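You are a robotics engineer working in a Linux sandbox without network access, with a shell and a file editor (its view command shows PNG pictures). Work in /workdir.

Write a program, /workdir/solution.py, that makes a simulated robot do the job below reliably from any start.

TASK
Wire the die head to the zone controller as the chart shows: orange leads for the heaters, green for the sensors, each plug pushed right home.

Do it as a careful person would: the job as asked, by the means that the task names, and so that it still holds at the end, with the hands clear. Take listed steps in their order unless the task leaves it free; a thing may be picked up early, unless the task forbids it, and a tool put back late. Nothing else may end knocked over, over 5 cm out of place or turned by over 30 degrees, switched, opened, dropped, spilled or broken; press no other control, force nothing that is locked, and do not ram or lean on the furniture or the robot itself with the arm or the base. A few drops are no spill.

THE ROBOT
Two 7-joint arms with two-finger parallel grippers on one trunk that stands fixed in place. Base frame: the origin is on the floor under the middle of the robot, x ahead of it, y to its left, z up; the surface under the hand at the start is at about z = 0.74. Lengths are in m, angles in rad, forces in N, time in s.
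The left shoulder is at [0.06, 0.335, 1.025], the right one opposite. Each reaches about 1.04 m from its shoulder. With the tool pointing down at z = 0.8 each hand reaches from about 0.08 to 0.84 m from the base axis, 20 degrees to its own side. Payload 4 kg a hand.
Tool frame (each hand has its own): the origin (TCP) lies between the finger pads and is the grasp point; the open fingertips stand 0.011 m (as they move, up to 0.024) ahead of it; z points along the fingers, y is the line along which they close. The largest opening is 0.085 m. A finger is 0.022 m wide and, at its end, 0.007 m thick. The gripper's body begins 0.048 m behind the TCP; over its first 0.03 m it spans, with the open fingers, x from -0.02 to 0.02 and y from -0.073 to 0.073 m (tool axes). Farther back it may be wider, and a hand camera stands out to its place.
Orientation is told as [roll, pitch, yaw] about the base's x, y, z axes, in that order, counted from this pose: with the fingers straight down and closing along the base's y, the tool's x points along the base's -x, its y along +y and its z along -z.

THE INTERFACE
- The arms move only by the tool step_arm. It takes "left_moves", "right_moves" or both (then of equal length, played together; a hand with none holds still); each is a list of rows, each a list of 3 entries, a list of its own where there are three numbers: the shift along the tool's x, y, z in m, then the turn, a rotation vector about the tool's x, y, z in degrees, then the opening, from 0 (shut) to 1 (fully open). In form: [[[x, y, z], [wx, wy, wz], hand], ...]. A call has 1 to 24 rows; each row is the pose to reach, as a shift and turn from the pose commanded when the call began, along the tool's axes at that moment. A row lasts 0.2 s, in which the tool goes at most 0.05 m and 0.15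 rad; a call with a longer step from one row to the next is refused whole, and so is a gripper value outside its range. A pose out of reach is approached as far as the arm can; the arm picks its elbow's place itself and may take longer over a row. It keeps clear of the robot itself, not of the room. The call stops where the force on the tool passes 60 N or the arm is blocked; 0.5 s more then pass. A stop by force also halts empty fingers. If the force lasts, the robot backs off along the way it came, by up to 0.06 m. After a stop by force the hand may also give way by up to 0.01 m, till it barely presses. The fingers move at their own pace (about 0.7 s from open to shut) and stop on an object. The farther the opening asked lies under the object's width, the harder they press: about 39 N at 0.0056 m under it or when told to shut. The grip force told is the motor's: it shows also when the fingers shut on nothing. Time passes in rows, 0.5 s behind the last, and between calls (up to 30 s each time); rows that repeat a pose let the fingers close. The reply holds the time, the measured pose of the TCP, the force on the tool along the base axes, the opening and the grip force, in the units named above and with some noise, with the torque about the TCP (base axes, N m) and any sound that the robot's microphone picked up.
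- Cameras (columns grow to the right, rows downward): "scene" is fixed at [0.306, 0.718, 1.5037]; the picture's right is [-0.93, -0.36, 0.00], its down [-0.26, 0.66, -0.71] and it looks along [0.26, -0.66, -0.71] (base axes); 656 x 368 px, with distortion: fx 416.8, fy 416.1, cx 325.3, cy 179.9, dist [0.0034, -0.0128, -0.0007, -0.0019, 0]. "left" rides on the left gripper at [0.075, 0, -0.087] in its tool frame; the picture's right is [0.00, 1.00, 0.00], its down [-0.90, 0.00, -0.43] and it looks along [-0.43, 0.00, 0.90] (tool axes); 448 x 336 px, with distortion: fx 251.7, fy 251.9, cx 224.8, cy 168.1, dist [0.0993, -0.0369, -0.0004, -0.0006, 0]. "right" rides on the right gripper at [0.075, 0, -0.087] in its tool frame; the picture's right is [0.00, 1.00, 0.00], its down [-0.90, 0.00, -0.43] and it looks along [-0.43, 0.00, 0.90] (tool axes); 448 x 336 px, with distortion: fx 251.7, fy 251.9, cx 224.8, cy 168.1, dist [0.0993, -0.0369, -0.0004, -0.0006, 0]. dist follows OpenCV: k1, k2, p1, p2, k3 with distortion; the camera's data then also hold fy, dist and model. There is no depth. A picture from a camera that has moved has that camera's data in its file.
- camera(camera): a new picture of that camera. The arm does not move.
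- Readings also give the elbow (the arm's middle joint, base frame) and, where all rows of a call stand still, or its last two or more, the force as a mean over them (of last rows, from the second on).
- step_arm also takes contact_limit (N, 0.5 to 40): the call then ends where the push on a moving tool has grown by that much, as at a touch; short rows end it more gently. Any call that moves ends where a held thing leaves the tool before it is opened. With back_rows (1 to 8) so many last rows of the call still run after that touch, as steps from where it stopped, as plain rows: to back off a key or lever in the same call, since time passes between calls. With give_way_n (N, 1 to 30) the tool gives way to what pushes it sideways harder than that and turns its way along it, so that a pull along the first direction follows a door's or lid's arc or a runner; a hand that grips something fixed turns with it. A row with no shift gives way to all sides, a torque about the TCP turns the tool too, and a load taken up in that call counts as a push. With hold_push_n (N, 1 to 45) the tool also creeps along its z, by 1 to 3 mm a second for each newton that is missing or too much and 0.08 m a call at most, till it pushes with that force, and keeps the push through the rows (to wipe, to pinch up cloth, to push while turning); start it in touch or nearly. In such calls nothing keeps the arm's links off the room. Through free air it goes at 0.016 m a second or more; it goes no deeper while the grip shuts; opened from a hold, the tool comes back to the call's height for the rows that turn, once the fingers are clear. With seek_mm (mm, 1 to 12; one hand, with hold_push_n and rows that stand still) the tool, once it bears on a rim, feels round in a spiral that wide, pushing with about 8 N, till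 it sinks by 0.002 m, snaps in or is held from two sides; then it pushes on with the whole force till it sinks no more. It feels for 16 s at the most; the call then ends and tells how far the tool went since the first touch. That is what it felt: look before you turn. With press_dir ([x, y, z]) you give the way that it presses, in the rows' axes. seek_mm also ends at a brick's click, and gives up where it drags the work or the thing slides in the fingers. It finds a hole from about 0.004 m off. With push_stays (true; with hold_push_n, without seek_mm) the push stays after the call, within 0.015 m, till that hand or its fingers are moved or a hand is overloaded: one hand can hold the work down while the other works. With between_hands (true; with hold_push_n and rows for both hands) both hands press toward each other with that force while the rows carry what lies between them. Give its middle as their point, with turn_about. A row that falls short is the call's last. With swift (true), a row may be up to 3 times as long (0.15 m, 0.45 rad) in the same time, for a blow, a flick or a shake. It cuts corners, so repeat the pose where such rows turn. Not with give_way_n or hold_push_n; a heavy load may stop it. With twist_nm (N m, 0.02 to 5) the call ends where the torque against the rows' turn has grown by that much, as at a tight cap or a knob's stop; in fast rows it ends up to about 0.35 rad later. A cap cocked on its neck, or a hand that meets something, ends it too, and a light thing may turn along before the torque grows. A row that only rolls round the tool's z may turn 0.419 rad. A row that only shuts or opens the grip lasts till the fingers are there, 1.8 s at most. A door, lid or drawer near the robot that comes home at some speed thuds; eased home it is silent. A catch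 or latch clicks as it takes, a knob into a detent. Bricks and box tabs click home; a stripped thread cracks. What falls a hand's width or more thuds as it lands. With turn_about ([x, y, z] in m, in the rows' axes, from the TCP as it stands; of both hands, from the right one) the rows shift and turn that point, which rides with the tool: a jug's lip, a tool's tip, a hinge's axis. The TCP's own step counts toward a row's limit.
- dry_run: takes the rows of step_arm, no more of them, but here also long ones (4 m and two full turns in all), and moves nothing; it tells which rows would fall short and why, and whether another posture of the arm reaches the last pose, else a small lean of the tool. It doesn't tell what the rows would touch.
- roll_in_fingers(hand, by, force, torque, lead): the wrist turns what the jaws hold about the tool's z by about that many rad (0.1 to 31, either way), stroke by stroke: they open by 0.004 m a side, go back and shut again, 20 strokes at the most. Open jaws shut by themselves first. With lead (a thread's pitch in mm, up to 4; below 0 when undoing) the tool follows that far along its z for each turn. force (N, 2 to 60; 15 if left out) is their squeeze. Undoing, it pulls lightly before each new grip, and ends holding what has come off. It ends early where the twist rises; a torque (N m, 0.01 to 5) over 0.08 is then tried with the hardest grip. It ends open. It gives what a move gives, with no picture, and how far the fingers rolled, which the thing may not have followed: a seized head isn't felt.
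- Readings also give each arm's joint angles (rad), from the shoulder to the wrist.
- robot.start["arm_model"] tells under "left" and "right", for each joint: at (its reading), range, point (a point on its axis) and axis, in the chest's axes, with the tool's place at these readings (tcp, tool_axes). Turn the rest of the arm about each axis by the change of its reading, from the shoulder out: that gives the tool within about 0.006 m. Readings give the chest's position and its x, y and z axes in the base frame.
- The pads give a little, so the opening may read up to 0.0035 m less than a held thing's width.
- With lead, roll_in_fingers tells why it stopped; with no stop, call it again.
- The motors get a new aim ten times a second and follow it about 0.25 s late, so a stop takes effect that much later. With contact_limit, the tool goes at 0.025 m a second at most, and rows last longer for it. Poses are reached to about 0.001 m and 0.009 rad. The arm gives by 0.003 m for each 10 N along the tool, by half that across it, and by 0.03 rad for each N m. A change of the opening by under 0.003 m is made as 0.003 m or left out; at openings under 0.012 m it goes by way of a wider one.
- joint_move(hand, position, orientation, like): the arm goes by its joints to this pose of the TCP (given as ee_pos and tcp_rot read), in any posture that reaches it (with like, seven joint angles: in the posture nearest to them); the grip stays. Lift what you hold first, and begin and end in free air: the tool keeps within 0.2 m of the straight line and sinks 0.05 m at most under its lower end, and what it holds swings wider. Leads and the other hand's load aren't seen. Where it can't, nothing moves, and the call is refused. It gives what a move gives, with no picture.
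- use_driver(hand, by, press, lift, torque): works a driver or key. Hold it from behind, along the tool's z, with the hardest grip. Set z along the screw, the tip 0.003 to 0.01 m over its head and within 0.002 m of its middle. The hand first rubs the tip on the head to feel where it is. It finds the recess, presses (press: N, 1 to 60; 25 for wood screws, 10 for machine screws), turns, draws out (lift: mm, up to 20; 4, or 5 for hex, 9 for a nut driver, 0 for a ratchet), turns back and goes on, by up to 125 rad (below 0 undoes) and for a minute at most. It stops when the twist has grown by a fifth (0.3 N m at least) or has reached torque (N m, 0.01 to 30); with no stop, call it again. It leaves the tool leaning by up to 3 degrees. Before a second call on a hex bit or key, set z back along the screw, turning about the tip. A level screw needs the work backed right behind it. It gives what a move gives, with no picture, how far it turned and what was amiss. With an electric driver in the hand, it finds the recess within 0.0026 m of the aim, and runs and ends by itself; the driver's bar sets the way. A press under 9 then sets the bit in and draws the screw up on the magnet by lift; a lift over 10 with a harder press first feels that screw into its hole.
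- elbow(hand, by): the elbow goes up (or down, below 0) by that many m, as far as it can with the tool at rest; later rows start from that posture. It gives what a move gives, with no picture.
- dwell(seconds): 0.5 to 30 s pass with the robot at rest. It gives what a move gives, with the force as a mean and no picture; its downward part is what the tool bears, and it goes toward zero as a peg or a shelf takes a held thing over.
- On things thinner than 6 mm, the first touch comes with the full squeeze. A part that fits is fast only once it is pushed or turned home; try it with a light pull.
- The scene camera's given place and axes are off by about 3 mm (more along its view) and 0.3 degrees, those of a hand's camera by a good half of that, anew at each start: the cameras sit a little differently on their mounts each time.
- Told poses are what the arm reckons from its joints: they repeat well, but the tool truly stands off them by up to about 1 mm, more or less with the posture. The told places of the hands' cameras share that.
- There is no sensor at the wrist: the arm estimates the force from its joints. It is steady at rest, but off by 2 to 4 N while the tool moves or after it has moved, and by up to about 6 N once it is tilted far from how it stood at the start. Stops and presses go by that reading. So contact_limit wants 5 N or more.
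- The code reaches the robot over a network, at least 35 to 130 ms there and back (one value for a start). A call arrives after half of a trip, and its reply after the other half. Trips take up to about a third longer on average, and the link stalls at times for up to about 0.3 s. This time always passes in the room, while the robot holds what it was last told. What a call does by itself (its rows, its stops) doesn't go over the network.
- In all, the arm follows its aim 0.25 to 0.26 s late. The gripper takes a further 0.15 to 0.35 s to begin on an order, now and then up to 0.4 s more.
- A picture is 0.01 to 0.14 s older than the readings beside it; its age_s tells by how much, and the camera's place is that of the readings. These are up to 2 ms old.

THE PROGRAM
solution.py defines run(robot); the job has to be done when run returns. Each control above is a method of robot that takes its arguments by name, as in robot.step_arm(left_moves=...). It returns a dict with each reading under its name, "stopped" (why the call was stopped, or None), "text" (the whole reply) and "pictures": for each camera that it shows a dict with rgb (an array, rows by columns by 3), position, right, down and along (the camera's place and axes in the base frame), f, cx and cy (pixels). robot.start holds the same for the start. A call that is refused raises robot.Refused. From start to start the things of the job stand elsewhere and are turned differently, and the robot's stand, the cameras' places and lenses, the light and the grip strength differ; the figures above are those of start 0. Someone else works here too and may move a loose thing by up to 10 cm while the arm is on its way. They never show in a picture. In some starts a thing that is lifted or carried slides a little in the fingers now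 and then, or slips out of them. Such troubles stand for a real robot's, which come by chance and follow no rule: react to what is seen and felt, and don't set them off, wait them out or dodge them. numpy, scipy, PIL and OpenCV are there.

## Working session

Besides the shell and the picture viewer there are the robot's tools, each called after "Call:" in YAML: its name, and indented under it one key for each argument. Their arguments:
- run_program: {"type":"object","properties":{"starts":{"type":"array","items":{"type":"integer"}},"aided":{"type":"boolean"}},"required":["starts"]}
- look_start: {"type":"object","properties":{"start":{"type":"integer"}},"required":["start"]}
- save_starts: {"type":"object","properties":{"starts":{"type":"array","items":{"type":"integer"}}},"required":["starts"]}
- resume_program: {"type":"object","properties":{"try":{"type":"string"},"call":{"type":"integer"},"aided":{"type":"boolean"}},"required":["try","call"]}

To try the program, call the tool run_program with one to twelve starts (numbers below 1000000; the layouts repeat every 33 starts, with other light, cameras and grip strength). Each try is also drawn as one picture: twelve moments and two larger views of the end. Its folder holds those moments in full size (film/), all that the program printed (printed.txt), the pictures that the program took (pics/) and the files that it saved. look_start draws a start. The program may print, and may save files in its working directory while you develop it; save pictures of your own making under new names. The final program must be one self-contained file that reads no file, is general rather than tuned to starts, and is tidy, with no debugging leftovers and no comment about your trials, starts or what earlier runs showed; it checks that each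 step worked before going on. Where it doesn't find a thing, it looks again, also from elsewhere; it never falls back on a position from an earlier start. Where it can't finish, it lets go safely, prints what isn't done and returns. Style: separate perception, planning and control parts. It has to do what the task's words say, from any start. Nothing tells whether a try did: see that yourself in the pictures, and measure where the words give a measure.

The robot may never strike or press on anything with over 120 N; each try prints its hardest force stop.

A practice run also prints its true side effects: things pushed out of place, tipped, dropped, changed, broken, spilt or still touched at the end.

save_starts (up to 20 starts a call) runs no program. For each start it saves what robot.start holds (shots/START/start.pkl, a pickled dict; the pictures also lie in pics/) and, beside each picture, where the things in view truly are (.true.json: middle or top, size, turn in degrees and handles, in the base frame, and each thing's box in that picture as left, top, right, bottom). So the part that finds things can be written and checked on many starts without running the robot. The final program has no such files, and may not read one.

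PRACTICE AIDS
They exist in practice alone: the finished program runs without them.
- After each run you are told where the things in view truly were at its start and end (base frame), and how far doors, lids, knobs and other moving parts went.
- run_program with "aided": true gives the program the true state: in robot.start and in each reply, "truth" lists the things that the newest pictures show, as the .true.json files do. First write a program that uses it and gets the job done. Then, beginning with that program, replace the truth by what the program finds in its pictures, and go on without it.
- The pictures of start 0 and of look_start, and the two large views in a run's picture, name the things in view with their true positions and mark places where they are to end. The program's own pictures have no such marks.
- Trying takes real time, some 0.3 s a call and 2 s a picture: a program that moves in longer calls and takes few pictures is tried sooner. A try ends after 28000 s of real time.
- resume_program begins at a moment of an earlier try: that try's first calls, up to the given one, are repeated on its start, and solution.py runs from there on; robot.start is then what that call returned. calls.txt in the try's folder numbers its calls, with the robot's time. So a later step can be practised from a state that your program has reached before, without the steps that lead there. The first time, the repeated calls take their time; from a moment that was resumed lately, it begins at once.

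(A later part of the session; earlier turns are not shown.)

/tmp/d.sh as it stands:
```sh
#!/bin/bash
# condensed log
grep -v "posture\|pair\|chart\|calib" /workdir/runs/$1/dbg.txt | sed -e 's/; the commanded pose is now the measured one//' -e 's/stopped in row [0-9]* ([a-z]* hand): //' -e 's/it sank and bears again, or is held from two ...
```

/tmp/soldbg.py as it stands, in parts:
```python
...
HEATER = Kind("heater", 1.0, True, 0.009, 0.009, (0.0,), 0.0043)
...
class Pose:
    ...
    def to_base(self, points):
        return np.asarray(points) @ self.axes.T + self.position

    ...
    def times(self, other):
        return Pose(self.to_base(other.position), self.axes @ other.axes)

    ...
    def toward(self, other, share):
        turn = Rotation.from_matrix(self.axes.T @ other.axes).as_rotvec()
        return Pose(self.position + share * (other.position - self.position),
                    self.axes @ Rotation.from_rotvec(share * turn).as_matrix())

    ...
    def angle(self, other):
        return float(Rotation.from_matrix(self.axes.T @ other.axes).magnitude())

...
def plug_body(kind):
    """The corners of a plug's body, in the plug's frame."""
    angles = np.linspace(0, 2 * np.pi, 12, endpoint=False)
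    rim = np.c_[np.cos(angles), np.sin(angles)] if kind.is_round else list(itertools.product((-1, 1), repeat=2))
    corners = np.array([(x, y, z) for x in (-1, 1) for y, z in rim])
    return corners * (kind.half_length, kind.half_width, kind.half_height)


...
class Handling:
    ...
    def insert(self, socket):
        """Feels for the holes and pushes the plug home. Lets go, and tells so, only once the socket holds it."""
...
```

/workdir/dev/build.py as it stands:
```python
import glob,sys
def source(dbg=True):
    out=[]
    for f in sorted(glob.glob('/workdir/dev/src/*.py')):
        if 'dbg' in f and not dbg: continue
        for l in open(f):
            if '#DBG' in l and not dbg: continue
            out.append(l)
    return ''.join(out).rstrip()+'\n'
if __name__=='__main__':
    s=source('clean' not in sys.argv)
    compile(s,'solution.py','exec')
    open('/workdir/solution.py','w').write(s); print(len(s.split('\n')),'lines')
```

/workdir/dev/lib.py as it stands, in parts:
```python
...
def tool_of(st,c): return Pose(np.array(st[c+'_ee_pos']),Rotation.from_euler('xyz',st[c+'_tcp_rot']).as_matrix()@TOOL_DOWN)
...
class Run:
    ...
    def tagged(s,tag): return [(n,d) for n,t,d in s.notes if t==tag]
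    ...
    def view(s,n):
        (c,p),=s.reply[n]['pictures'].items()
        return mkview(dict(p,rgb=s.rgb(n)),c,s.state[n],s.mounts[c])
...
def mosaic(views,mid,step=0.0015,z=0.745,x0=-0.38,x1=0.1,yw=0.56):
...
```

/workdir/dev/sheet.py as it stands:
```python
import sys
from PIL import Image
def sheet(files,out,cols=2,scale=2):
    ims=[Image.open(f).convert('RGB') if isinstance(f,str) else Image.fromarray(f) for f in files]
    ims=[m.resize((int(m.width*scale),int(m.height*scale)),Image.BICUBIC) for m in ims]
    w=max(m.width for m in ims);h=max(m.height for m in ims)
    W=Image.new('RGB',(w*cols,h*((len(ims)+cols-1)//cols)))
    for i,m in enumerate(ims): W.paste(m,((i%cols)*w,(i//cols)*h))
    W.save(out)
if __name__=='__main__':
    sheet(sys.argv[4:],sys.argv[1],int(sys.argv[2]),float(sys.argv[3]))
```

```bash
cd /workdir && cat /tmp/c.py; cat > /tmp/c.py <<'E'
import sys; sys.path.insert(0,'/workdir/dev')
from lib import *
r=Run(sys.argv[1]); A=list(map(int,sys.argv[2:]))
for a,b in zip(A[::2],A[1::2]):
  print('--')
  for n,name,kw,e in r.log:
    if a<=n<=b:
        if name!='step_arm': print(n,name); continue
        h='left' if 'left_moves' in kw else 'right'; m=kw[h+'_moves']
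        p=r.state[n-1]; t0=tool_of(p,h); want=t0.times(Pose(np.array(m[-1][0]),Rotation.from_rotvec(m[-1][1],degrees=True).as_matrix())); t1=tool_of(e,h)
        print(n,'%.1f'%e['t'],h[0],len(m),{k:v for k,v in kw.items() if 'moves' not in k and k!='press_dir'},np.round(t1.position,4),'err',np.round((t1.position-want.position)*1000,1),'%.3f'%t1.angle(want),'F',e[h+'_force'],'w',e[h+'_width'],e.get('heard') or '',(e['stopped'] or '')[:50], e[h+'_joint angles'] if t1.angle(want)>0.02 else '')
E
python3 /tmp/c.py 009_start2 120 124 148 159 234 236 483 489
```

```text
import sys; sys.path.insert(0,'/workdir/dev')
from lib import *
R=Run(sys.argv[1]); a,b=int(sys.argv[2]),int(sys.argv[3])
for n,name,kw,e in R.log:
    if a<=n<=b and name!='camera':
        hs=[h for h in HANDS if h+'_moves' in kw] or [kw.get('hand')]
        print(n,name,e.get('t'),{k:(len(v) if 'moves' in k else v) for k,v in kw.items() if k not in('press_dir','like')},e.get('stopped'))
        for h in hs:
            if h and h+'_ee_pos' in e: print('    ',h,e[h+'_ee_pos'],np.degrees(e[h+'_tcp_rot']).round(1),e[h+'_joint angles'],e[h+'_force'],e[h+'_width'])
        if len(sys.argv)>4: print(e['text'][:int(sys.argv[4])])
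--
120 185.5 l 1 {} [ 0.5593 -0.1556  0.7689] err [0. 0. 0.] 0.000 F [-0.9, 0.5, 0.6] w 0.0254   
121 camera
122 187.1 l 1 {} [ 0.5596 -0.1559  0.7689] err [ 0.3 -0.3  0. ] 0.000 F [-1.0, 0.5, 0.3] w 0.0386   
123 189.2 l 7 {} [ 0.5061 -0.1291  0.7741] err [ 0.1 -0.5  0.7] 0.006 F [0.6, 0.7, 0.4] w 0.0386   
124 190.6 l 4 {} [ 0.4475 -0.1005  0.8745] err [-0.8 -0.7 -0.6] 0.002 F [-0.6, -0.1, -0.1] w 0.0386   
--
148 223.8 l 5 {'contact_limit': 12.0} [ 0.6242 -0.1422  0.8132] err [-0.1 -0.8  1. ] 0.005 F [0.3, 0.4, 0.5] w 0.025   
149 224.8 l 2 {} [ 0.624  -0.1412  0.812 ] err [-0.3  0.2 -0.2] 0.008 F [0.1, -0.5, 0.5] w 0.025   
150 228.5 l 8 {'hold_push_n': 36.0, 'seek_mm': 5} [ 0.638  -0.141   0.8146] err [14.   0.2  2.6] 0.084 F [-3.6, 0.6, -0.2] w 0.025  stopped in row 8 (left hand): it sank and bears ag [0.567, 1.223, -0.733, 0.726, -2.169, -1.229, -1.121]
151 230.7 l 8 {'hold_push_n': 45.0} [ 0.64   -0.1415  0.8144] err [ 2.  -0.5 -0.2] 0.061 F [-39.9, 8.8, 9.5] w 0.0254   [0.604, 1.285, -0.754, 0.543, -2.199, -1.351, -1.009]
152 camera
153 232.2 l 3 {} [ 0.6427 -0.1406  0.8101] err [18.4  0.8 -2.1] 0.026 F [-18.8, 7.8, 5.8] w 0.025 snap  [0.557, 1.175, -0.681, 0.894, -2.086, -1.086, -1.264]
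154 249.0 l 8 {'hold_push_n': 36.0, 'seek_mm': 10} [ 0.6422 -0.1391  0.8094] err [-0.5  1.5 -0.7] 0.050 F [-8.9, -1.8, 5.1] w 0.025   [0.527, 1.143, -0.675, 0.991, -2.058, -0.997, -1.326]
155 251.2 l 8 {'hold_push_n': 45.0} [ 0.646  -0.1397  0.8095] err [ 3.8 -0.6  0.1] 0.034 F [-42.7, 13.7, 15.3] w 0.0254   [0.527, 1.171, -0.696, 0.916, -2.094, -1.047, -1.255]
156 camera
157 253.0 l 1 {} [ 0.6465 -0.1452  0.8088] err [ 0.5 -5.5 -0.7] 0.011 F [-37.6, 5.9, 12.8] w 0.0367   
158 254.6 l 3 {'contact_limit': 9.0} [ 0.6463 -0.1445  0.8082] err [ 3.6 -3.1 -3.8] 0.016 F [-3.8, 0.6, 1.3] w 0.0351  stopped in row 3 (left hand): the held thing left  
159 256.6 l 7 {} [ 0.622  -0.1435  0.9319] err [-1.2  0.  -1.6] 0.010 F [-0.1, -0.6, 0.4] w 0.0382   
--
234 353.8 r 1 {} [0.5662 0.2155 0.7686] err [ 0.  -0.1 -0.1] 0.000 F [-0.8, 1.7, 3.0] w 0.0386   
235 355.2 r 4 {} [0.5506 0.2156 0.774 ] err [0.  0.2 0.6] 0.003 F [-0.3, 1.1, 0.5] w 0.0386   
236 356.7 r 4 {} [0.4852 0.2155 0.8745] err [-0.   0.6 -0.1] 0.004 F [-0.9, 2.3, 1.0] w 0.0386   
--
483 692.3 l 6 {'contact_limit': 12.0} [0.6269 0.1789 0.8112] err [ 0.1 -0.1  0.1] 0.002 F [0.5, 1.1, 0.4] w 0.0254   
484 695.9 l 8 {'hold_push_n': 36.0, 'seek_mm': 5} [0.641  0.1792 0.8119] err [14.1  0.3  0.7] 0.063 F [-3.3, 1.1, 0.7] w 0.0254  stopped in row 8 (left hand): it sank and bears ag [-0.134, 0.986, -0.815, 1.395, -2.255, -0.988, -0.881]
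485 698.2 l 8 {'hold_push_n': 45.0} [0.6479 0.179  0.811 ] err [ 6.9 -0.2 -0.9] 0.057 F [-39.7, 2.5, 10.5] w 0.025 snap  [-0.115, 1.033, -0.826, 1.285, -2.288, -1.087, -0.808]
486 700.3 l 1 {} [0.6519 0.1765 0.8088] err [ 4.  -2.5 -2.2] 0.013 F [-37.9, 3.1, 7.2] w 0.0363   
487 701.8 l 7 {} [0.6517 0.179  0.8521] err [  5.7   2.7 -86.4] 0.004 F [-0.9, 1.0, 0.1] w 0.0355  stopped in row 5 (left hand): the force on the too 
488 704.0 l 8 {} [0.4717 0.0904 1.0361] err [-2.2  0.6 -0.9] 0.011 F [0.0, 0.7, 0.7] w 0.085   
489 camera
```

```bash
cd /workdir && /tmp/d.sh 009_start4 | grep -v "down\|shut\|inspect\|held\|aim\|sank\|seek" | cut -c1-140 | head -75
```

```text
#30 == plug 9 sensor [-0.086 -0.109] 1 -> 7 left lean 12 entry [0. 0. 5.] risk 0.00 cost 0.66
#47 ~ step_arm None snap
#47 push [ 0.1 -2.0 -1.0]
#58 == plug 7 sensor [-0.088 -0.023] 0 -> 3 left lean 12 entry [0. 0. 5.] risk 0.00 cost -0.50
#85 == plug 1 heater [-0.093 0.033] -4 -> 8 right lean 12 entry [0. 0. 5.] risk 0.00 cost 0.72
#112 == plug 0 heater [-0.088 0.124] 10 -> 0 left lean 12 entry [-100. 0. 5.] risk 0.57 cost 0.33
#139 == plug 5 heater [-0.174 -0.17 ] -1 -> 10 left lean 12 entry [0. 0. 5.] risk 0.00 cost 0.87
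#156 ~ ['left an: row 6 (row 6: joint 4 at its end (1 is at the shoulder); short by 0.011 m and 0.0 rad)']
#165 moved 4 [-0.1 -0.087 ] [-0.1 -0.0] 43 0.0 
#165 == plug 4 heater [-0.166 -0.075] 43 -> 4 left lean 12 entry [0. 0. 5.] risk 0.00 cost -0.50
#192 == plug 6 sensor [-0.095 0.251] 7 -> 1 left lean 12 entry [-45. -0. 5.] risk 0.18 cost 1.68
#210 ~ step_arm None snap
#210 push [-0.1 -1.4 -1.0]
#221 == plug 8 sensor [-0.087 0.167] 4 -> 9 right lean 22 entry [-60. 45. 17.] risk 1.40 cost 1.04
#234 FAILED
#243 == plug 8 sensor [-0.086 0.169] 5 -> 9 right lean 33 entry [-100. 0. 5.] risk 0.43 cost 0.90
#256 FAILED
#265 == plug 8 sensor [-0.087 0.169] 5 -> 9 right lean 22 entry [0. 0. 5.] risk 1.25 cost 1.29
#277 FAILED
#286 == plug 8 sensor [-0.083 0.166] 7 -> [-0.262 0.12 ] left lean 3 entry [-60. 25. 7.] CORD risk 0.88 cost 1.75
#308 == plug 8 sensor [-0.221 0.115] -8 -> 9 right lean 12 entry [0. 0. 5.] risk 0.00 cost 0.09
#324 ~ step_arm None snap
#324 push [-0.377 -1.326 -1.2]
#335 == plug 3 heater [0.05 0.394] -32 -> 6 left lean 12 entry [0. 0. 5.] risk 0.00 cost 2.43
#362 moved 2 [0.0 0.4] [0.016 0.3] 60 0.066 
#362 == plug 2 heater [0.016 0.34 ] 60 -> [-0.077 0.352] left lean 33 entry [0. 0. 5.] risk 0.00 cost 1.49
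#363 == plug 2 heater [0.016 0.34 ] 60 -> [-0.255 0.36 ] left lean 3 entry [-30. 25. 7.] CORD risk 1.18 cost 1.61
#373 ~ step_arm the arm was blocked pop
#377 FAILED
#386 EMPTY heater socket 1 of the die head [(0.5369947), (0.0)]
#386 moved 2 [0.016 0.3] [-0.0 0.3] 40 0.0 
#386 moved 3 [-0.0 -0.0] [-0.0 -0.0] -77 0.1 
#386 == plug 10 sensor [ 0.033 -0.433] -32 -> 11 right lean 12 entry [0. 0. 5.] risk 0.00 cost 2.88
#412 == plug 11 sensor [ 0.08 -0.36] -35 -> [-0.282 -0.051] right lean 3 entry [-60. -25. 7.] CORD risk 1.45 cost 2.44
#434 moved 11 [-0.1 -0.1] [-0.1 -0.2] -66 0.0 
#434 == plug 11 sensor [-0.163 -0.215] -66 -> 5 left lean 12 entry [0. 0. 5.] risk 1.00 cost 0.55
#445 ~ step_arm the arm was blocked None
#447 ~ step_arm the force on the tool changed by as much as was asked; the commanded pose now lies on the row's line, as far along as the to
#449 FAILED
#458 moved 11 [-0.1 -0.2] [-0.1 -0.2] -46 0.1 
#458 == plug 11 sensor [-0.172 -0.202] -46 -> 5 left lean 12 entry [-100. -0. 5.] risk 1.40 cost 1.11
#461 FAILED
#470 == plug 11 sensor [-0.169 -0.2 ] -40 -> 5 right lean 22 entry [-80. -0. 5.] risk 1.32 cost 1.80
#473 FAILED
#482 == plug 11 sensor [-0.169 -0.2 ] -41 -> 5 left lean 12 entry [-100. 0. 5.] risk 1.40 cost 2.10
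#485 FAILED
#494 == plug 11 sensor [-0.169 -0.2 ] -41 -> 5 right lean 22 entry [-80. 0. 5.] risk 1.32 cost 2.78
#497 FAILED
#506 == plug 11 sensor [-0.169 -0.2 ] -41 -> 5 left lean 12 entry [-100. -0. 5.] risk 1.40 cost 3.10
#509 FAILED
#518 == plug 3 heater [-0.037 -0.011] -89 -> [-0.257 -0.15 ] left lean 3 entry [ -0. -25. 7.] CORD risk 1.03 cost 3.24
#539 moved 3 [-0.1 -0.1] [-0.0 -0.0] -103 0.0 
#539 == plug 2 heater [-0.02 0.303] 41 -> [-0.153 0.36 ] left lean 3 entry [0. 0. 5.] CORD risk 1.62 cost 3.60
#560 moved 2 [-0.0 0.3] [-0.0 0.3] 28 0.0 
#560 moved 3 [-0.0 -0.0] [-0.0 -0.0] -52 0.0 
#560 == plug 2 heater [-0.09 0.371] 28 -> 2 left lean 12 entry [0. 0. 5.] risk 0.00 cost 1.54
#586 == plug 3 heater [-0.021 -0.009] -52 -> [-0.256 -0.15 ] left lean 3 entry [-30. -0. 5.] CORD risk 0.94 cost 1.85
#600 FAILED
#609 moved 3 [-0.0 -0.0] [-0.0 0.0] -94 0.031 
#609 == plug 11 sensor [-0.169 -0.2 ] -41 -> [-0.262 -0.12 ] left lean 3 entry [-60. -0. 5.] CORD risk 1.76 cost 3.75
#630 moved 11 [-0.2 -0.1] [-0.1 -0.2] -43 0.1 
#630 == plug 11 sensor [-0.147 -0.243] -43 -> 5 left lean 12 entry [0. 0. 5.] risk 2.00 cost 2.72
#633 FAILED
#642 == plug 11 sensor [-0.147 -0.243] -42 -> 5 left lean 22 entry [-100. 0. 5.] risk 1.51 cost 2.73
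#645 FAILED
#654 == plug 11 sensor [-0.147 -0.243] -42 -> 5 left lean 22 entry [-100. 0. 5.] risk 1.47 cost 3.49
#666 FAILED
#675 moved 11 [-0.1 -0.2] [-0.1 -0.1] -19 0.1 
#675 == plug 11 sensor [-0.196 -0.172] -19 -> 5 left lean 12 entry [-100. 0. 5.] risk 1.37 cost 2.66
#678 FAILED
#687 == plug 11 sensor [-0.196 -0.172] -19 -> 5 left lean 12 entry [-100. -0. 5.] risk 1.37 cost 3.47
#690 FAILED
#699 == plug 11 sensor [-0.193 -0.17 ] -23 -> 5 left lean 12 entry [-100. 0. 5.] risk 1.40 cost 4.31
#702 FAILED
#711 == plug 11 sensor [-0.193 -0.169] -23 -> 5 right lean 33 entry [-80. -0. 5.] risk 1.32 cost 4.56
```

```bash
cd /workdir && cat > /tmp/mos.py <<'E'
import sys; sys.path.insert(0,'/workdir/dev')
from lib import *
R=Run(sys.argv[1]); mid=R.panels[0].pose.toward(R.panels[1].pose,.5).position
S=R.tagged('survey'); want=list(map(int,sys.argv[2].split(','))) if len(sys.argv)>2 else [n for n,d in S]
step=float(sys.argv[3]) if len(sys.argv)>3 else 0.0018
ims=[]; yw=0.54; x1=0.1
def px(p): p=np.atleast_2d(p); return np.c_[(yw-(p[:,1]-mid[1]))/step,(x1-(p[:,0]-mid[0]))/step]
for w in want:
    n,d=min(S,key=lambda s:abs(s[0]-w))
    cams=[c for c in R.cams if c<=n][-d[0]:]
    im=mosaic([R.view(c) for c in cams[:6]],mid,step,x0=-0.35,x1=x1,yw=yw)
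    ov=np.full_like(im,40)
    for k,pts in enumerate(d[2]):
        o=np.argsort(pts[:,2]); q=px(pts[o]).astype(int); ok=(q[:,0]>=0)&(q[:,0]<im.shape[1]-1)&(q[:,1]>=0)&(q[:,1]<im.shape[0]-1)
        col=cv2.applyColorMap((np.clip((pts[o,2]-0.74)/0.08,0,1)*225+30).astype(np.uint8)[:,None],cv2.COLORMAP_TURBO)[:,0,::-1] if len(pts) else np.zeros((0,3))
        for dx in(0,1):
            for dy in (0,1): ov[q[ok,1]+dy,q[ok,0]+dx]=col[ok]
    for i,(kind,pose,sock,cord,seen,partner) in enumerate(d[1]):
        h=cv2.convexHull(px(pose.to_base(np.r_[plug_body(kind),[[0.026,0,0]]])).astype(np.int32))
        cv2.polylines(ov,[h],True,(255,0,0) if not seen and sock is None else (255,150,0) if kind is HEATER else (0,255,0),1)
        cv2.putText(ov,str(i),tuple(px(pose.position)[0].astype(int)+(6,-6)),0,.4,(255,255,255))
        if sock is None and cord is not None: cv2.polylines(ov,[px(cord).astype(np.int32)],False,(255,255,255),1)
    cv2.putText(im,str(n),(3,14),0,.5,(255,255,0)); ims.append(np.hstack([im,ov]))
Image.fromarray(np.vstack(ims)).save('/workdir/v/a.png')
E
python3 /tmp/mos.py 009_start2 111,168,323,468 0.0016
```

```text
(no output)
```

View /workdir/v/a.png

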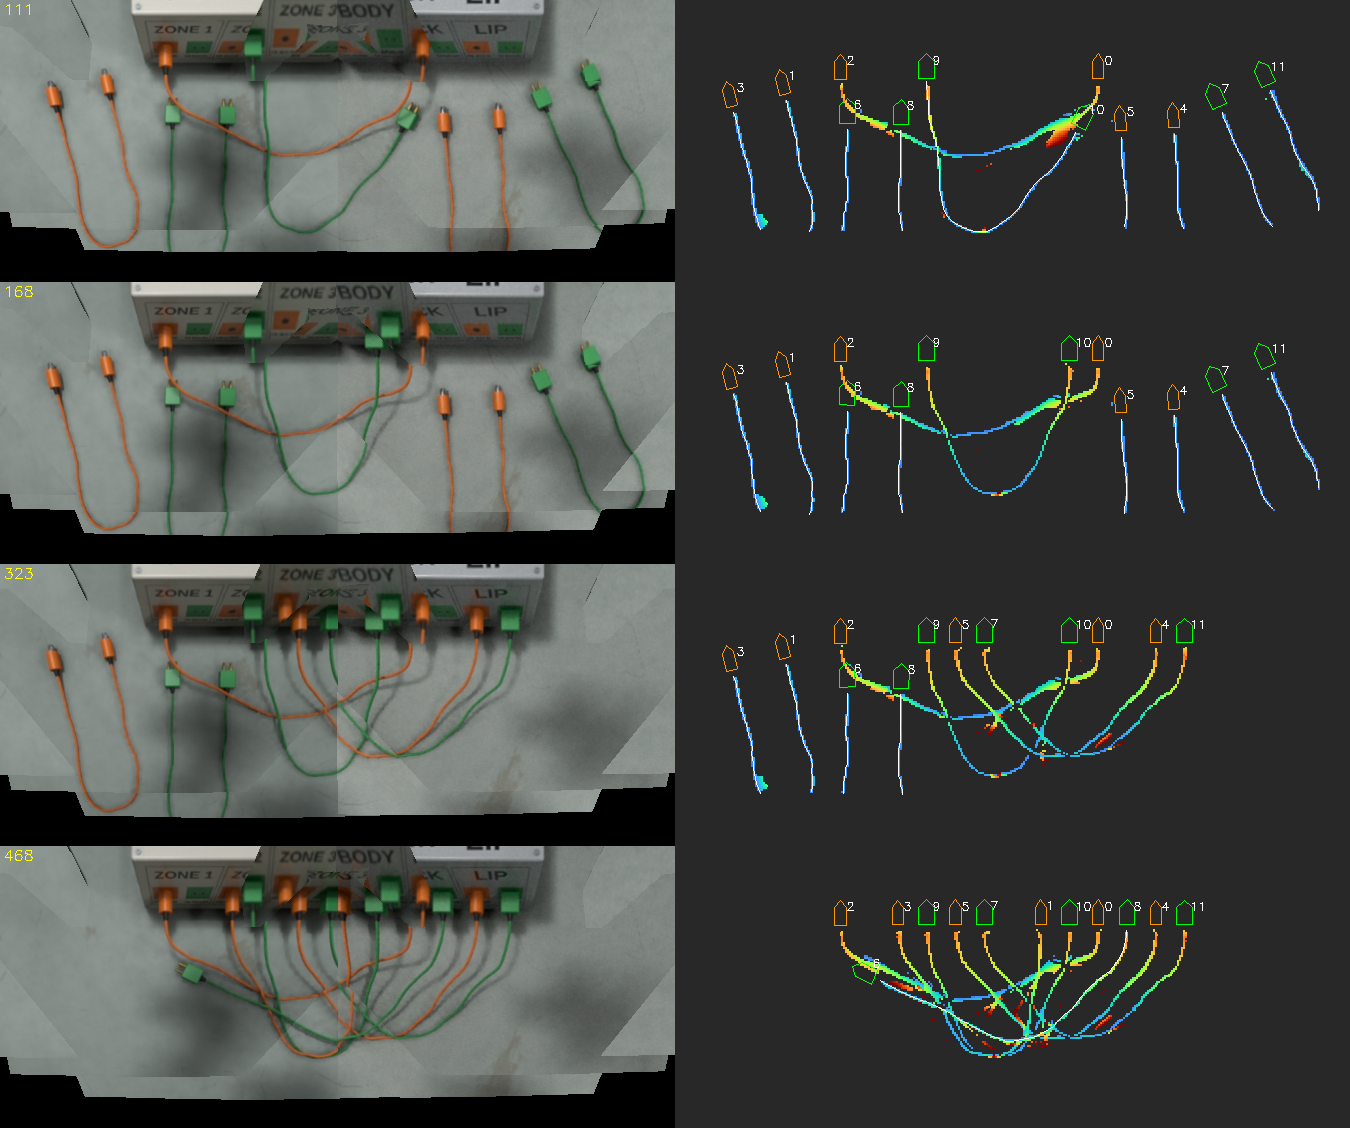

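```bash
cd /workdir && python3 /tmp/mos.py 009_start4 362,386,434,470 0.0016; python3 /tmp/c.py 009_start4 364 377 441 449 459 461; /tmp/d.sh 009_start4 | grep "^#363\|^#362\|^#461\|^#473" | cut -c1-400
```

```text
--
364 dry_run
365 494.9 l 9 {} [0.5176 0.3099 0.8546] err [-1.1 -0.4 -0.5] 0.007 F [-1.3, -1.0, 1.2] w 0.0189   
366 496.2 l 4 {} [0.4835 0.3204 0.7922] err [-0.1  0.4 -0. ] 0.007 F [-2.1, 0.5, -0.6] w 0.0189   
367 497.8 l 5 {'contact_limit': 9.0} [0.4847 0.3197 0.7721] err [ 0.2 -0.8 -0.2] 0.005 F [-0.5, 0.4, 2.2] w 0.0189   
368 500.1 l 9 {'contact_limit': 9.0} [0.5229 0.3127 0.7719] err [ 0.2  0.3 -0.4] 0.006 F [-4.5, -1.1, 0.9] w 0.0189   
369 501.3 l 3 {'contact_limit': 9.0} [0.5225 0.3123 0.7657] err [-0.2 -0.1  0.4] 0.006 F [-2.1, -1.3, 0.8] w 0.0189   
370 502.4 l 1 {} [0.5222 0.3125 0.7657] err [-0.3  0.2  0. ] 0.008 F [-1.9, -1.4, 0.8] w 0.0024   
371 503.2 l 1 {} [0.5221 0.3125 0.7656] err [-0.1  0.  -0.1] 0.002 F [-1.9, -1.4, 0.8] w 0.0024   
372 505.4 l 8 {} [0.4829 0.3192 0.8098] err [ 0.2 -0.3 -0.4] 0.003 F [-0.7, -0.8, 0.5] w 0.0024   
373 507.6 l 12 {} [0.453  0.418  0.8112] err [ 93.5 -43.4  37.9] 0.208 F [-0.7, -0.5, -0.7] w 0.0024 pop stopped in row 9 (left hand): the arm was blocked; [-0.965, 0.7, -0.852, 2.135, -2.311, -0.445, -0.447]
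374 510.2 l 10 {} [0.4848 0.3187 0.791 ] err [ 1.5 -1.2  0.8] 0.007 F [-0.8, -0.3, 0.9] w 0.0024   
375 512.2 l 7 {'contact_limit': 9.0} [0.4853 0.3206 0.7676] err [0.8 0.1 1.8] 0.007 F [-0.7, -1.4, 5.4] w 0.0024   
376 513.7 l 1 {} [0.4852 0.3205 0.7668] err [-0.1 -0.1 -0.8] 0.003 F [-0.3, -1.0, -2.1] w 0.0145   
377 515.7 l 7 {} [0.4817 0.3189 0.8953] err [-0.8  0.3 -1.4] 0.007 F [-1.6, 0.7, -2.5] w 0.0139   
--
441 604.7 l 1 {} [ 0.4507 -0.1082  0.7678] err [-0.1 -0.1  0.1] 0.000 F [-0.9, -0.5, 2.1] w 0.0252   
442 605.5 l 1 {} [ 0.4507 -0.1081  0.7678] err [0.  0.1 0. ] 0.000 F [-0.9, -0.5, 2.2] w 0.0252   
443 camera
444 607.5 l 6 {} [ 0.4475 -0.1002  0.8111] err [ 0.3  0.2 -0.3] 0.002 F [-1.9, 0.1, 0.6] w 0.0252   
445 611.0 l 12 {} [0.56   0.0861 0.8878] err [  1.  -60.1  -3.3] 0.136 F [-1.7, -16.7, -5.3] w 0.0248  stopped in row 12 (left hand): the arm was blocked [-0.01, 0.703, -0.744, 1.634, -2.464, -0.789, -0.923]
446 614.1 l 13 {} [ 0.4559 -0.093   0.7913] err [ 7.3 10.2 -0.4] 0.023 F [-1.3, -0.8, 2.2] w 0.0252   [0.325, 0.988, -0.853, 1.56, -2.187, -0.812, -0.412]
447 616.2 l 7 {'contact_limit': 9.0} [ 0.4519 -0.1078  0.7746] err [1.  0.1 6.9] 0.006 F [1.0, -0.2, 4.8] w 0.0252  stopped in row 7 (left hand): the force on the too 
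448 617.4 l 1 {} [ 0.452  -0.1078  0.7741] err [ 0.1  0.  -0.5] 0.002 F [0.9, -0.9, 3.0] w 0.0376   
449 619.4 l 7 {} [ 0.4467 -0.0967  0.9024] err [ 0.3  0.2 -0.4] 0.002 F [-1.2, -1.5, 1.0] w 0.0376   
--
459 dry_run
460 633.6 l 17 {} [ 0.4228 -0.0825  0.8574] err [-1.  -1.   2.1] 0.006 F [-1.0, -1.0, -0.5] w 0.0388   
461 camera
#362 moved 2 [0.0 0.4] [0.016 0.3] 60 0.066 
#362 == plug 2 heater [0.016 0.34 ] 60 -> [-0.077 0.352] left lean 33 entry [0. 0. 5.] risk 0.00 cost 1.49
#363 == plug 2 heater [0.016 0.34 ] 60 -> [-0.255 0.36 ] left lean 3 entry [-30. 25. 7.] CORD risk 1.18 cost 1.61
#461 aim [((0.18), 12.7, 2, ' [ 90.2 122.1 42.7] yaw 44 tilt 90')]
#461 FAILED
#473 aim [((0.22), 16.3, 10, ' [111.7 98.6 42.7] yaw 31 tilt 90')]
#473 FAILED
```

View /workdir/v/a.png

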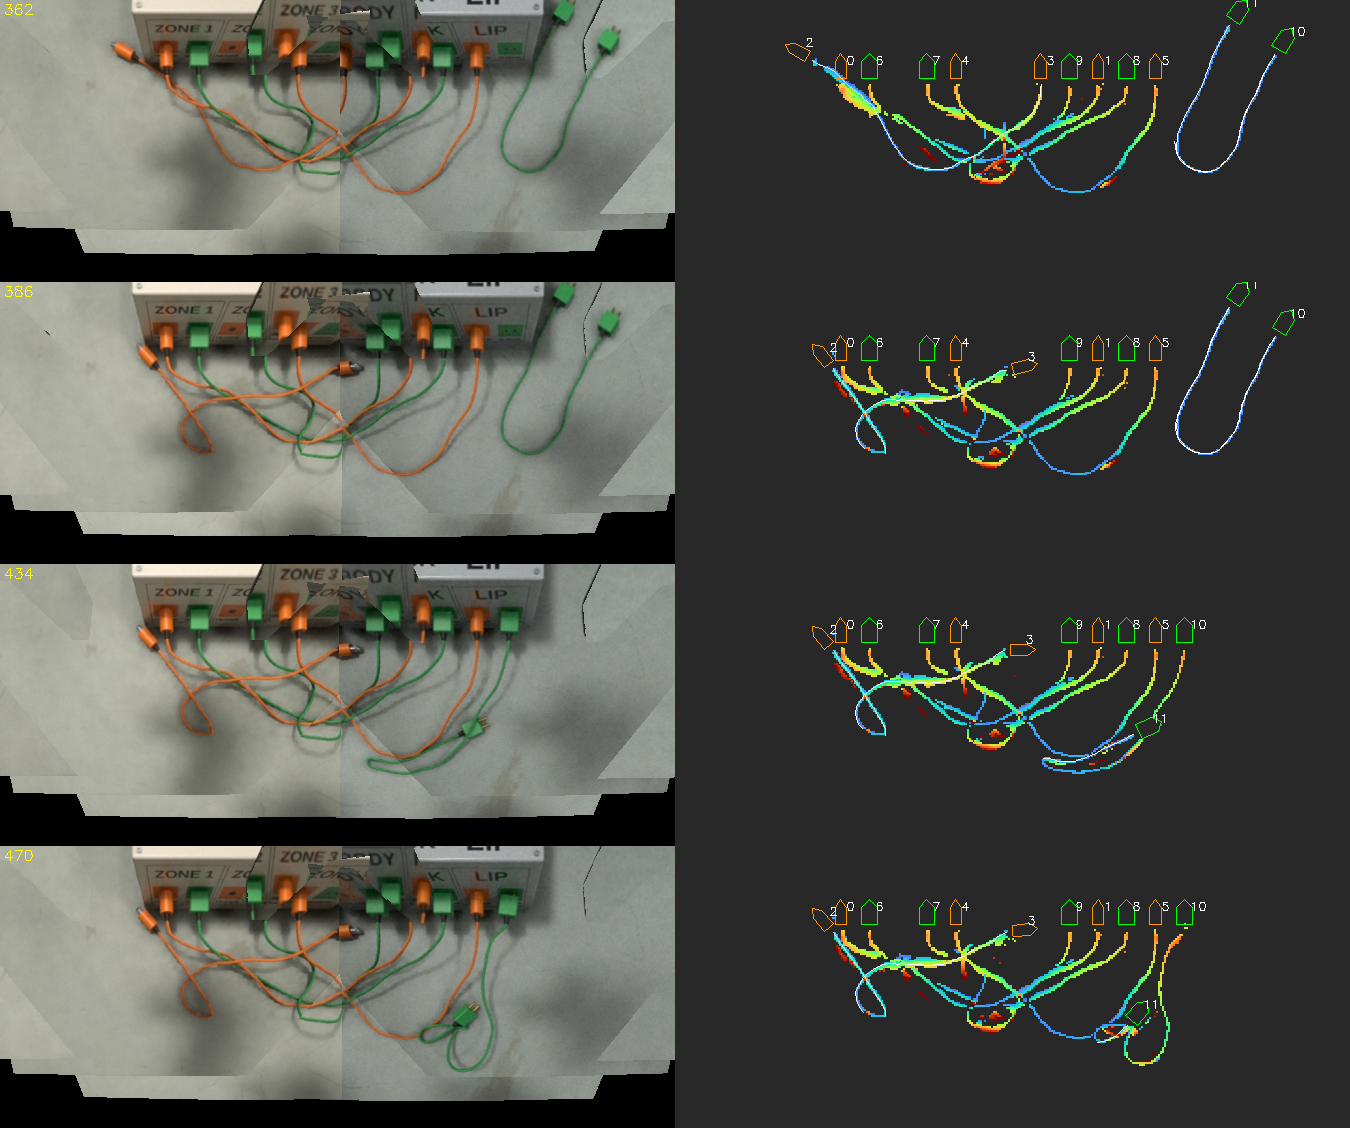

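```bash
cd /workdir; grep -A3 "dry" runs/009_start4/dbg.txt | cut -c1-260 | head -5; for s in 14 19; do echo "--- $s"; /tmp/d.sh 009_start$s | grep -v "down\|shut\|inspect\|held -\?[0-9]\|aim\|sank\|seek\|snap\|push \[" | cut -c1-135 | sed 's/ entry//; s/ lean//; s/== plug//' ; done
```

```text
[490 #363] dry left hand would fall short: row 1, 2 (row 1: joint 6 at its end (1 is at the shoulder); short by 0.026 m and 0.209 rad; another posture of the arm reaches the last pose)
[490 #363] == plug 2 heater [0.016 0.34 ] 60 -> [-0.255  0.36 ] left lean 3 entry [-30.  25.   7.] CORD risk 1.18 cost 1.61
[501 #369] down [-0.153  -0.0597  0.4462] [-0.328, 0.831, -0.599, 1.826, -2.372, -0.693, -1.208]
[503 #371] shut 0.0024
--- 14
#30  10 sensor [-0.121 -0.096] 13 -> 9 right 12 [0. 0. 5.] risk 0.00 cost 0.65
#56  11 sensor [-0.139 -0.013] 19 -> 1 left 12 [0. 0. 5.] risk 0.00 cost -0.49
#83  1 heater [-0.094 0.043] -6 -> 8 right 12 [0. 0. 5.] risk 0.00 cost 0.76
#110  3 heater [-0.121 0.13 ] 39 -> [-0.154 0.09 ] left 3 [0. 0. 5.] CORD risk 0.62 cost 0.63
#131 moved 3 [-0.081 0.0] [-0.0 0.1] 27 0.1 
#131  3 heater [-0.085 0.123] 27 -> 0 left 12 [ 0. -45. 21.] risk 1.28 cost 0.80
#158  4 heater [-0.042 -0.259] 10 -> 10 right 12 [0. 0. 5.] risk 0.00 cost 1.13
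#185  5 heater [-0.054 -0.171] 12 -> 4 right 22 [-45. -0. 5.] risk 0.18 cost -0.19
#204 ~ ['rightcan: row 6 (row 6: joint 4 at its end (1 is at the shoulder); short by 0.024 m and 0.0 rad)']
#213  6 sensor [-0.162 -0.281] -15 -> 11 right 12 [0. 0. 5.] risk 0.00 cost 1.44
#239  7 sensor [-0.135 -0.207] -11 -> 5 left 22 [-60. 0. 5.] risk 0.24 cost -0.14
#252 FAILED
#261  7 sensor [-0.135 -0.211] -12 -> [-0.189 -0.12 ] right 3 [0. 0. 5.] CORD risk 0.62 cost 0.88
#282 moved 7 [-0.1 -0.1] [-0.1 -0.1] -60 0.0 
#282  7 sensor [-0.14 -0.164] -60 -> 5 left 12 [0. 0. 5.] risk 1.00 cost 0.82
#308  9 sensor [-0.072 0.174] 7 -> 7 right 33 [-80. 0. 5.] risk 0.32 cost 1.67
#322 FAILED
#331 moved 9 [-0.0 0.173 ] [-0.0 0.1] 23 0.1 
#331  9 sensor [-0.058 0.181] 23 -> 7 right 33 [0. 0. 5.] risk 1.00 cost 2.59
#343 FAILED
#352 moved 9 [-0.0 0.1] [-0.0 0.1] 15 0.0 
#352  8 sensor [-0.078 0.259] 11 -> 3 right 33 [-30. -0. 5.] risk 0.12 cost 2.81
#365 FAILED
#374  2 heater [-0.031 0.431] 16 -> 2 left 12 [0. 0. 5.] risk 0.00 cost 2.87
#401  0 heater [-0.008 0.347] 29 -> [-0.291 0.09 ] left 3 [0. 0. 5.] CORD risk 1.71 cost 2.26
#421 moved 0 [-0.186 0.0] [-0.1 0.1] 33 0.113 
#421  0 heater [-0.175 0.137] 33 -> 6 right 12 [ -0. -45. 21.] risk 1.36 cost 0.92
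#437 FAILED
#446 moved 0 [-0.1 0.1] [-0.151 0.151] 64 0.1 
#446  0 heater [-0.151 0.151] 64 -> 6 right 12 [0. 0. 5.] risk 1.63 cost 1.45
#473  9 sensor [-0.044 0.189] 5 -> 7 left 22 [-60. 45. 17.] risk 1.40 cost 3.08
#488 ~ step_arm None pop
#488 FAILED
#497 EMPTY heater socket 1 of the controller [(0.030098073), (0.0), (0.35606688)]
#497 moved 3 [-0.0 0.2] [-0.0 0.2] 23 0.0 
#497 moved 9 [-0.0 0.1] [-0.1 0.2] 29 0.04 
#497  3 heater [-0.083 0.287] 23 -> 0 left 12 [ 0. -25. 21.] risk 2.20 cost 1.69
#504 ~ step_arm the force on the tool changed by as much as was asked; the commanded pose now lies on the row's line, as far along as t
#506 FAILED
#515  3 heater [-0.083 0.287] 23 -> 0 left 12 [ 0. -25. 21.] risk 2.20 cost 2.49
#522 ~ step_arm the force on the tool changed by as much as was asked; the commanded pose now lies on the row's line, as far along as t
#524 FAILED
#533  3 heater [-0.083 0.287] 24 -> [-0.189 0.15 ] left 3 [-30. 45. 7.] CORD risk 1.94 cost 2.98
#554 moved 3 [-0.1 0.1] [-0.1 0.286 ] 13 0.0 
#554 moved 8 [-0.0 0.2] [-0.1 0.2] 5 0.1 
#554  9 sensor [-0.11 0.225] 31 -> 7 right 22 [0. 0. 5.] risk 0.00 cost 1.98
#556 FAILED
#565  3 heater [-0.123 0.286] 11 -> 0 left 12 [35. -0. 5.] risk 2.14 cost 2.10
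#574 FAILED
#583  3 heater [-0.117 0.289] 27 -> 0 left 12 [20. 0. 5.] risk 2.08 cost 2.21
#609 ~ step_arm the force on the tool changed by as much as was asked; the commanded pose now lies on the row's line, as far along as t
#609 push home heater socket 1 of the controller False 0.0256
#619 EMPTY heater socket 1 of the controller [(0.17571345), (0.08099642), (0.4103461)]
#619 moved 3 [-0.0 0.2] [-0.0 0.2] 18 0.0 
#619  3 heater [-0.06 0.289] 18 -> 0 left 12 [0. 0. 5.] risk 0.00 cost 0.09
#645  9 sensor [-0.11 0.224] 30 -> 7 left 12 [-60. -0. 5.] risk 0.35 cost 2.54
#662 ~ ['left an: row 8 (row 8: joint 4 at its end (1 is at the shoulder); short by 0.0 m and 0.0 rad)']
#663 ~ ['left an: row 1 (row 1: joint 4 at its end (1 is at the shoulder); short by 0.0 m and 0.0 rad)']
#666 push home sensor socket 1 of the die head False 0.0367
#667 ~ ['left an: row 4 (row 4: joint 4 at its end (1 is at the shoulder); short by 0.012 m and 0.0 rad)']
#676  8 sensor [-0.144 0.259] 65 -> 3 left 12 [0. 0. 5.] risk 0.00 cost -0.23
#714 push home heater socket 2 of the controller True 0.0229
#715 ~ step_arm the held thing left the tool None
#725 push home sensor socket 1 of the die head True 0.0376
#726 ~ step_arm the held thing left the tool None
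#746 push home heater socket 2 of the controller True 0.0301
#767 push home heater socket 2 of the controller True 0.0301
--- 19
#19 refused left [0.42, 0.3, 1.1] -1.3 it found no way there; nothing moved [1.004, 0.274, 1.614, 1.777, 2.859, -1.384, 0.672]
#19 refused left [0.38, 0.42, 1.06] -1.3 it found no way there; nothing moved [1.004, 0.274, 1.614, 1.777, 2.859, -1.384, 0.672]
#30  3 heater [-0.048 -0.018] 2 -> 8 right 12 [0. 0. 5.] risk 0.00 cost 0.53
#57  2 heater [-0.048 0.067] 6 -> 0 left 12 [0. 0. 5.] risk 0.00 cost -0.53
#83  11 sensor [-0.146 -0.007] 0 -> 7 right 12 [-30. -0. 5.] risk 0.12 cost 0.71
#111  10 sensor [-0.145 0.074] -6 -> 3 right 22 [-15. 0. 5.] risk 0.37 cost -0.05
#124 FAILED
#133  10 sensor [-0.136 0.079] 26 -> [-0.226 0.03 ] right 3 [-30. -0. 5.] CORD risk 0.64 cost 0.83
#155 moved 10 [-0.1 0.0] [-0.1 0.0] 31 0.0 
#155  10 sensor [-0.182 0.044] 31 -> 3 left 12 [0. 0. 5.] risk 0.00 cost -0.29
#182  0 heater [-0.101 -0.186] 28 -> 4 right 12 [0. 0. 5.] risk 0.00 cost 1.36
#209  1 heater [-0.061 -0.261] -49 -> 10 right 12 [0. 0. 5.] risk 0.00 cost -0.48
#235  9 sensor [-0.076 0.176] 3 -> 9 right 12 [-80. -0. 5.] risk 0.32 cost 1.64
#247 FAILED
#256 moved 9 [-0.0 0.1] [-0.0 0.1] -3 0.131 
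#256  9 sensor [-0.054 0.194] -3 -> 9 right 12 [0. 0. 5.] risk 0.11 cost 1.71
#283 moved 7 [-0.0 0.2] [-0.0 0.2] 66 0.0 
#283  7 sensor [-0.077 0.234] 66 -> 1 left 12 [-60. 45. 17.] risk 0.40 cost -0.03
#295 FAILED
#304  7 sensor [-0.074 0.234] 81 -> 1 left 12 [-30. 45. 17.] risk 0.57 cost 0.37
#332  6 sensor [-0.128 -0.332] 2 -> 5 right 12 [0. 0. 5.] risk 0.00 cost 2.21
#359 moved 8 [-0.113 -0.4] [-0.1 -0.3] -79 0.0 
#359  8 sensor [-0.117 -0.372] -79 -> 11 right 12 [0. 0. 5.] risk 0.00 cost -0.38
#385  5 heater [-0.035 0.379] -27 -> 6 left 12 [0. 0. 5.] risk 0.00 cost 2.29
#403 ~ ['left an: row 5 (row 5: joint 4 at its end (1 is at the shoulder); short by 0.009 m and 0.0 rad)']
#412 moved 4 [0.0 0.4] [-0.0 0.3] 65 0.0 
#412  4 heater [-0.031 0.351] 65 -> [-0.08 0.39] left 12 [0. 0. 5.] risk 0.00 cost 1.04
#423 ~ ['left an: row 19 (row 19: joint 6, 7 at its end (1 is at the shoulder); short by 0.001 m and 0.052 rad)']
#427 FAILED
#436  4 heater [-0.03 0.356] 60 -> [-0.221 0.39 ] left 3 [-45. -0. 5.] CORD risk 1.00 cost 1.53
#446 ~ step_arm None pop
#458 EMPTY heater socket 1 of the die head [(0.0), (0.0)]
#458 moved 4 [-0.0 0.4] [-0.1 0.3] -61 0.042 
#458 moved 5 [-0.0 -0.0] [-0.0 0.0] -67 0.0 
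#458  4 heater [-0.116 0.35 ] -61 -> 2 left 12 [0. 0. 5.] risk 0.00 cost 1.42
#484 moved 5 [-0.0 0.0] [-0.1 0.004 ] -119 0.1 
#484  5 heater [-0.103 0.004] -119 -> 6 right 12 [0. 0. 5.] risk 1.50 cost 1.20
#503 ~ step_arm the force on the tool changed by as much as was asked; the commanded pose now lies on the row's line, as far along as t
#503 push home heater socket 1 of the die head False 0.0205
#513 EMPTY heater socket 1 of the die head [(0.0), (0.0)]
#513 moved 5 [-0.0 -0.0] [-0.0 -0.0] 3 0.0 
#513  5 heater [-0.047 -0.046] 3 -> 6 right 22 [-15. 0. 5.] risk 0.07 cost -0.39
```

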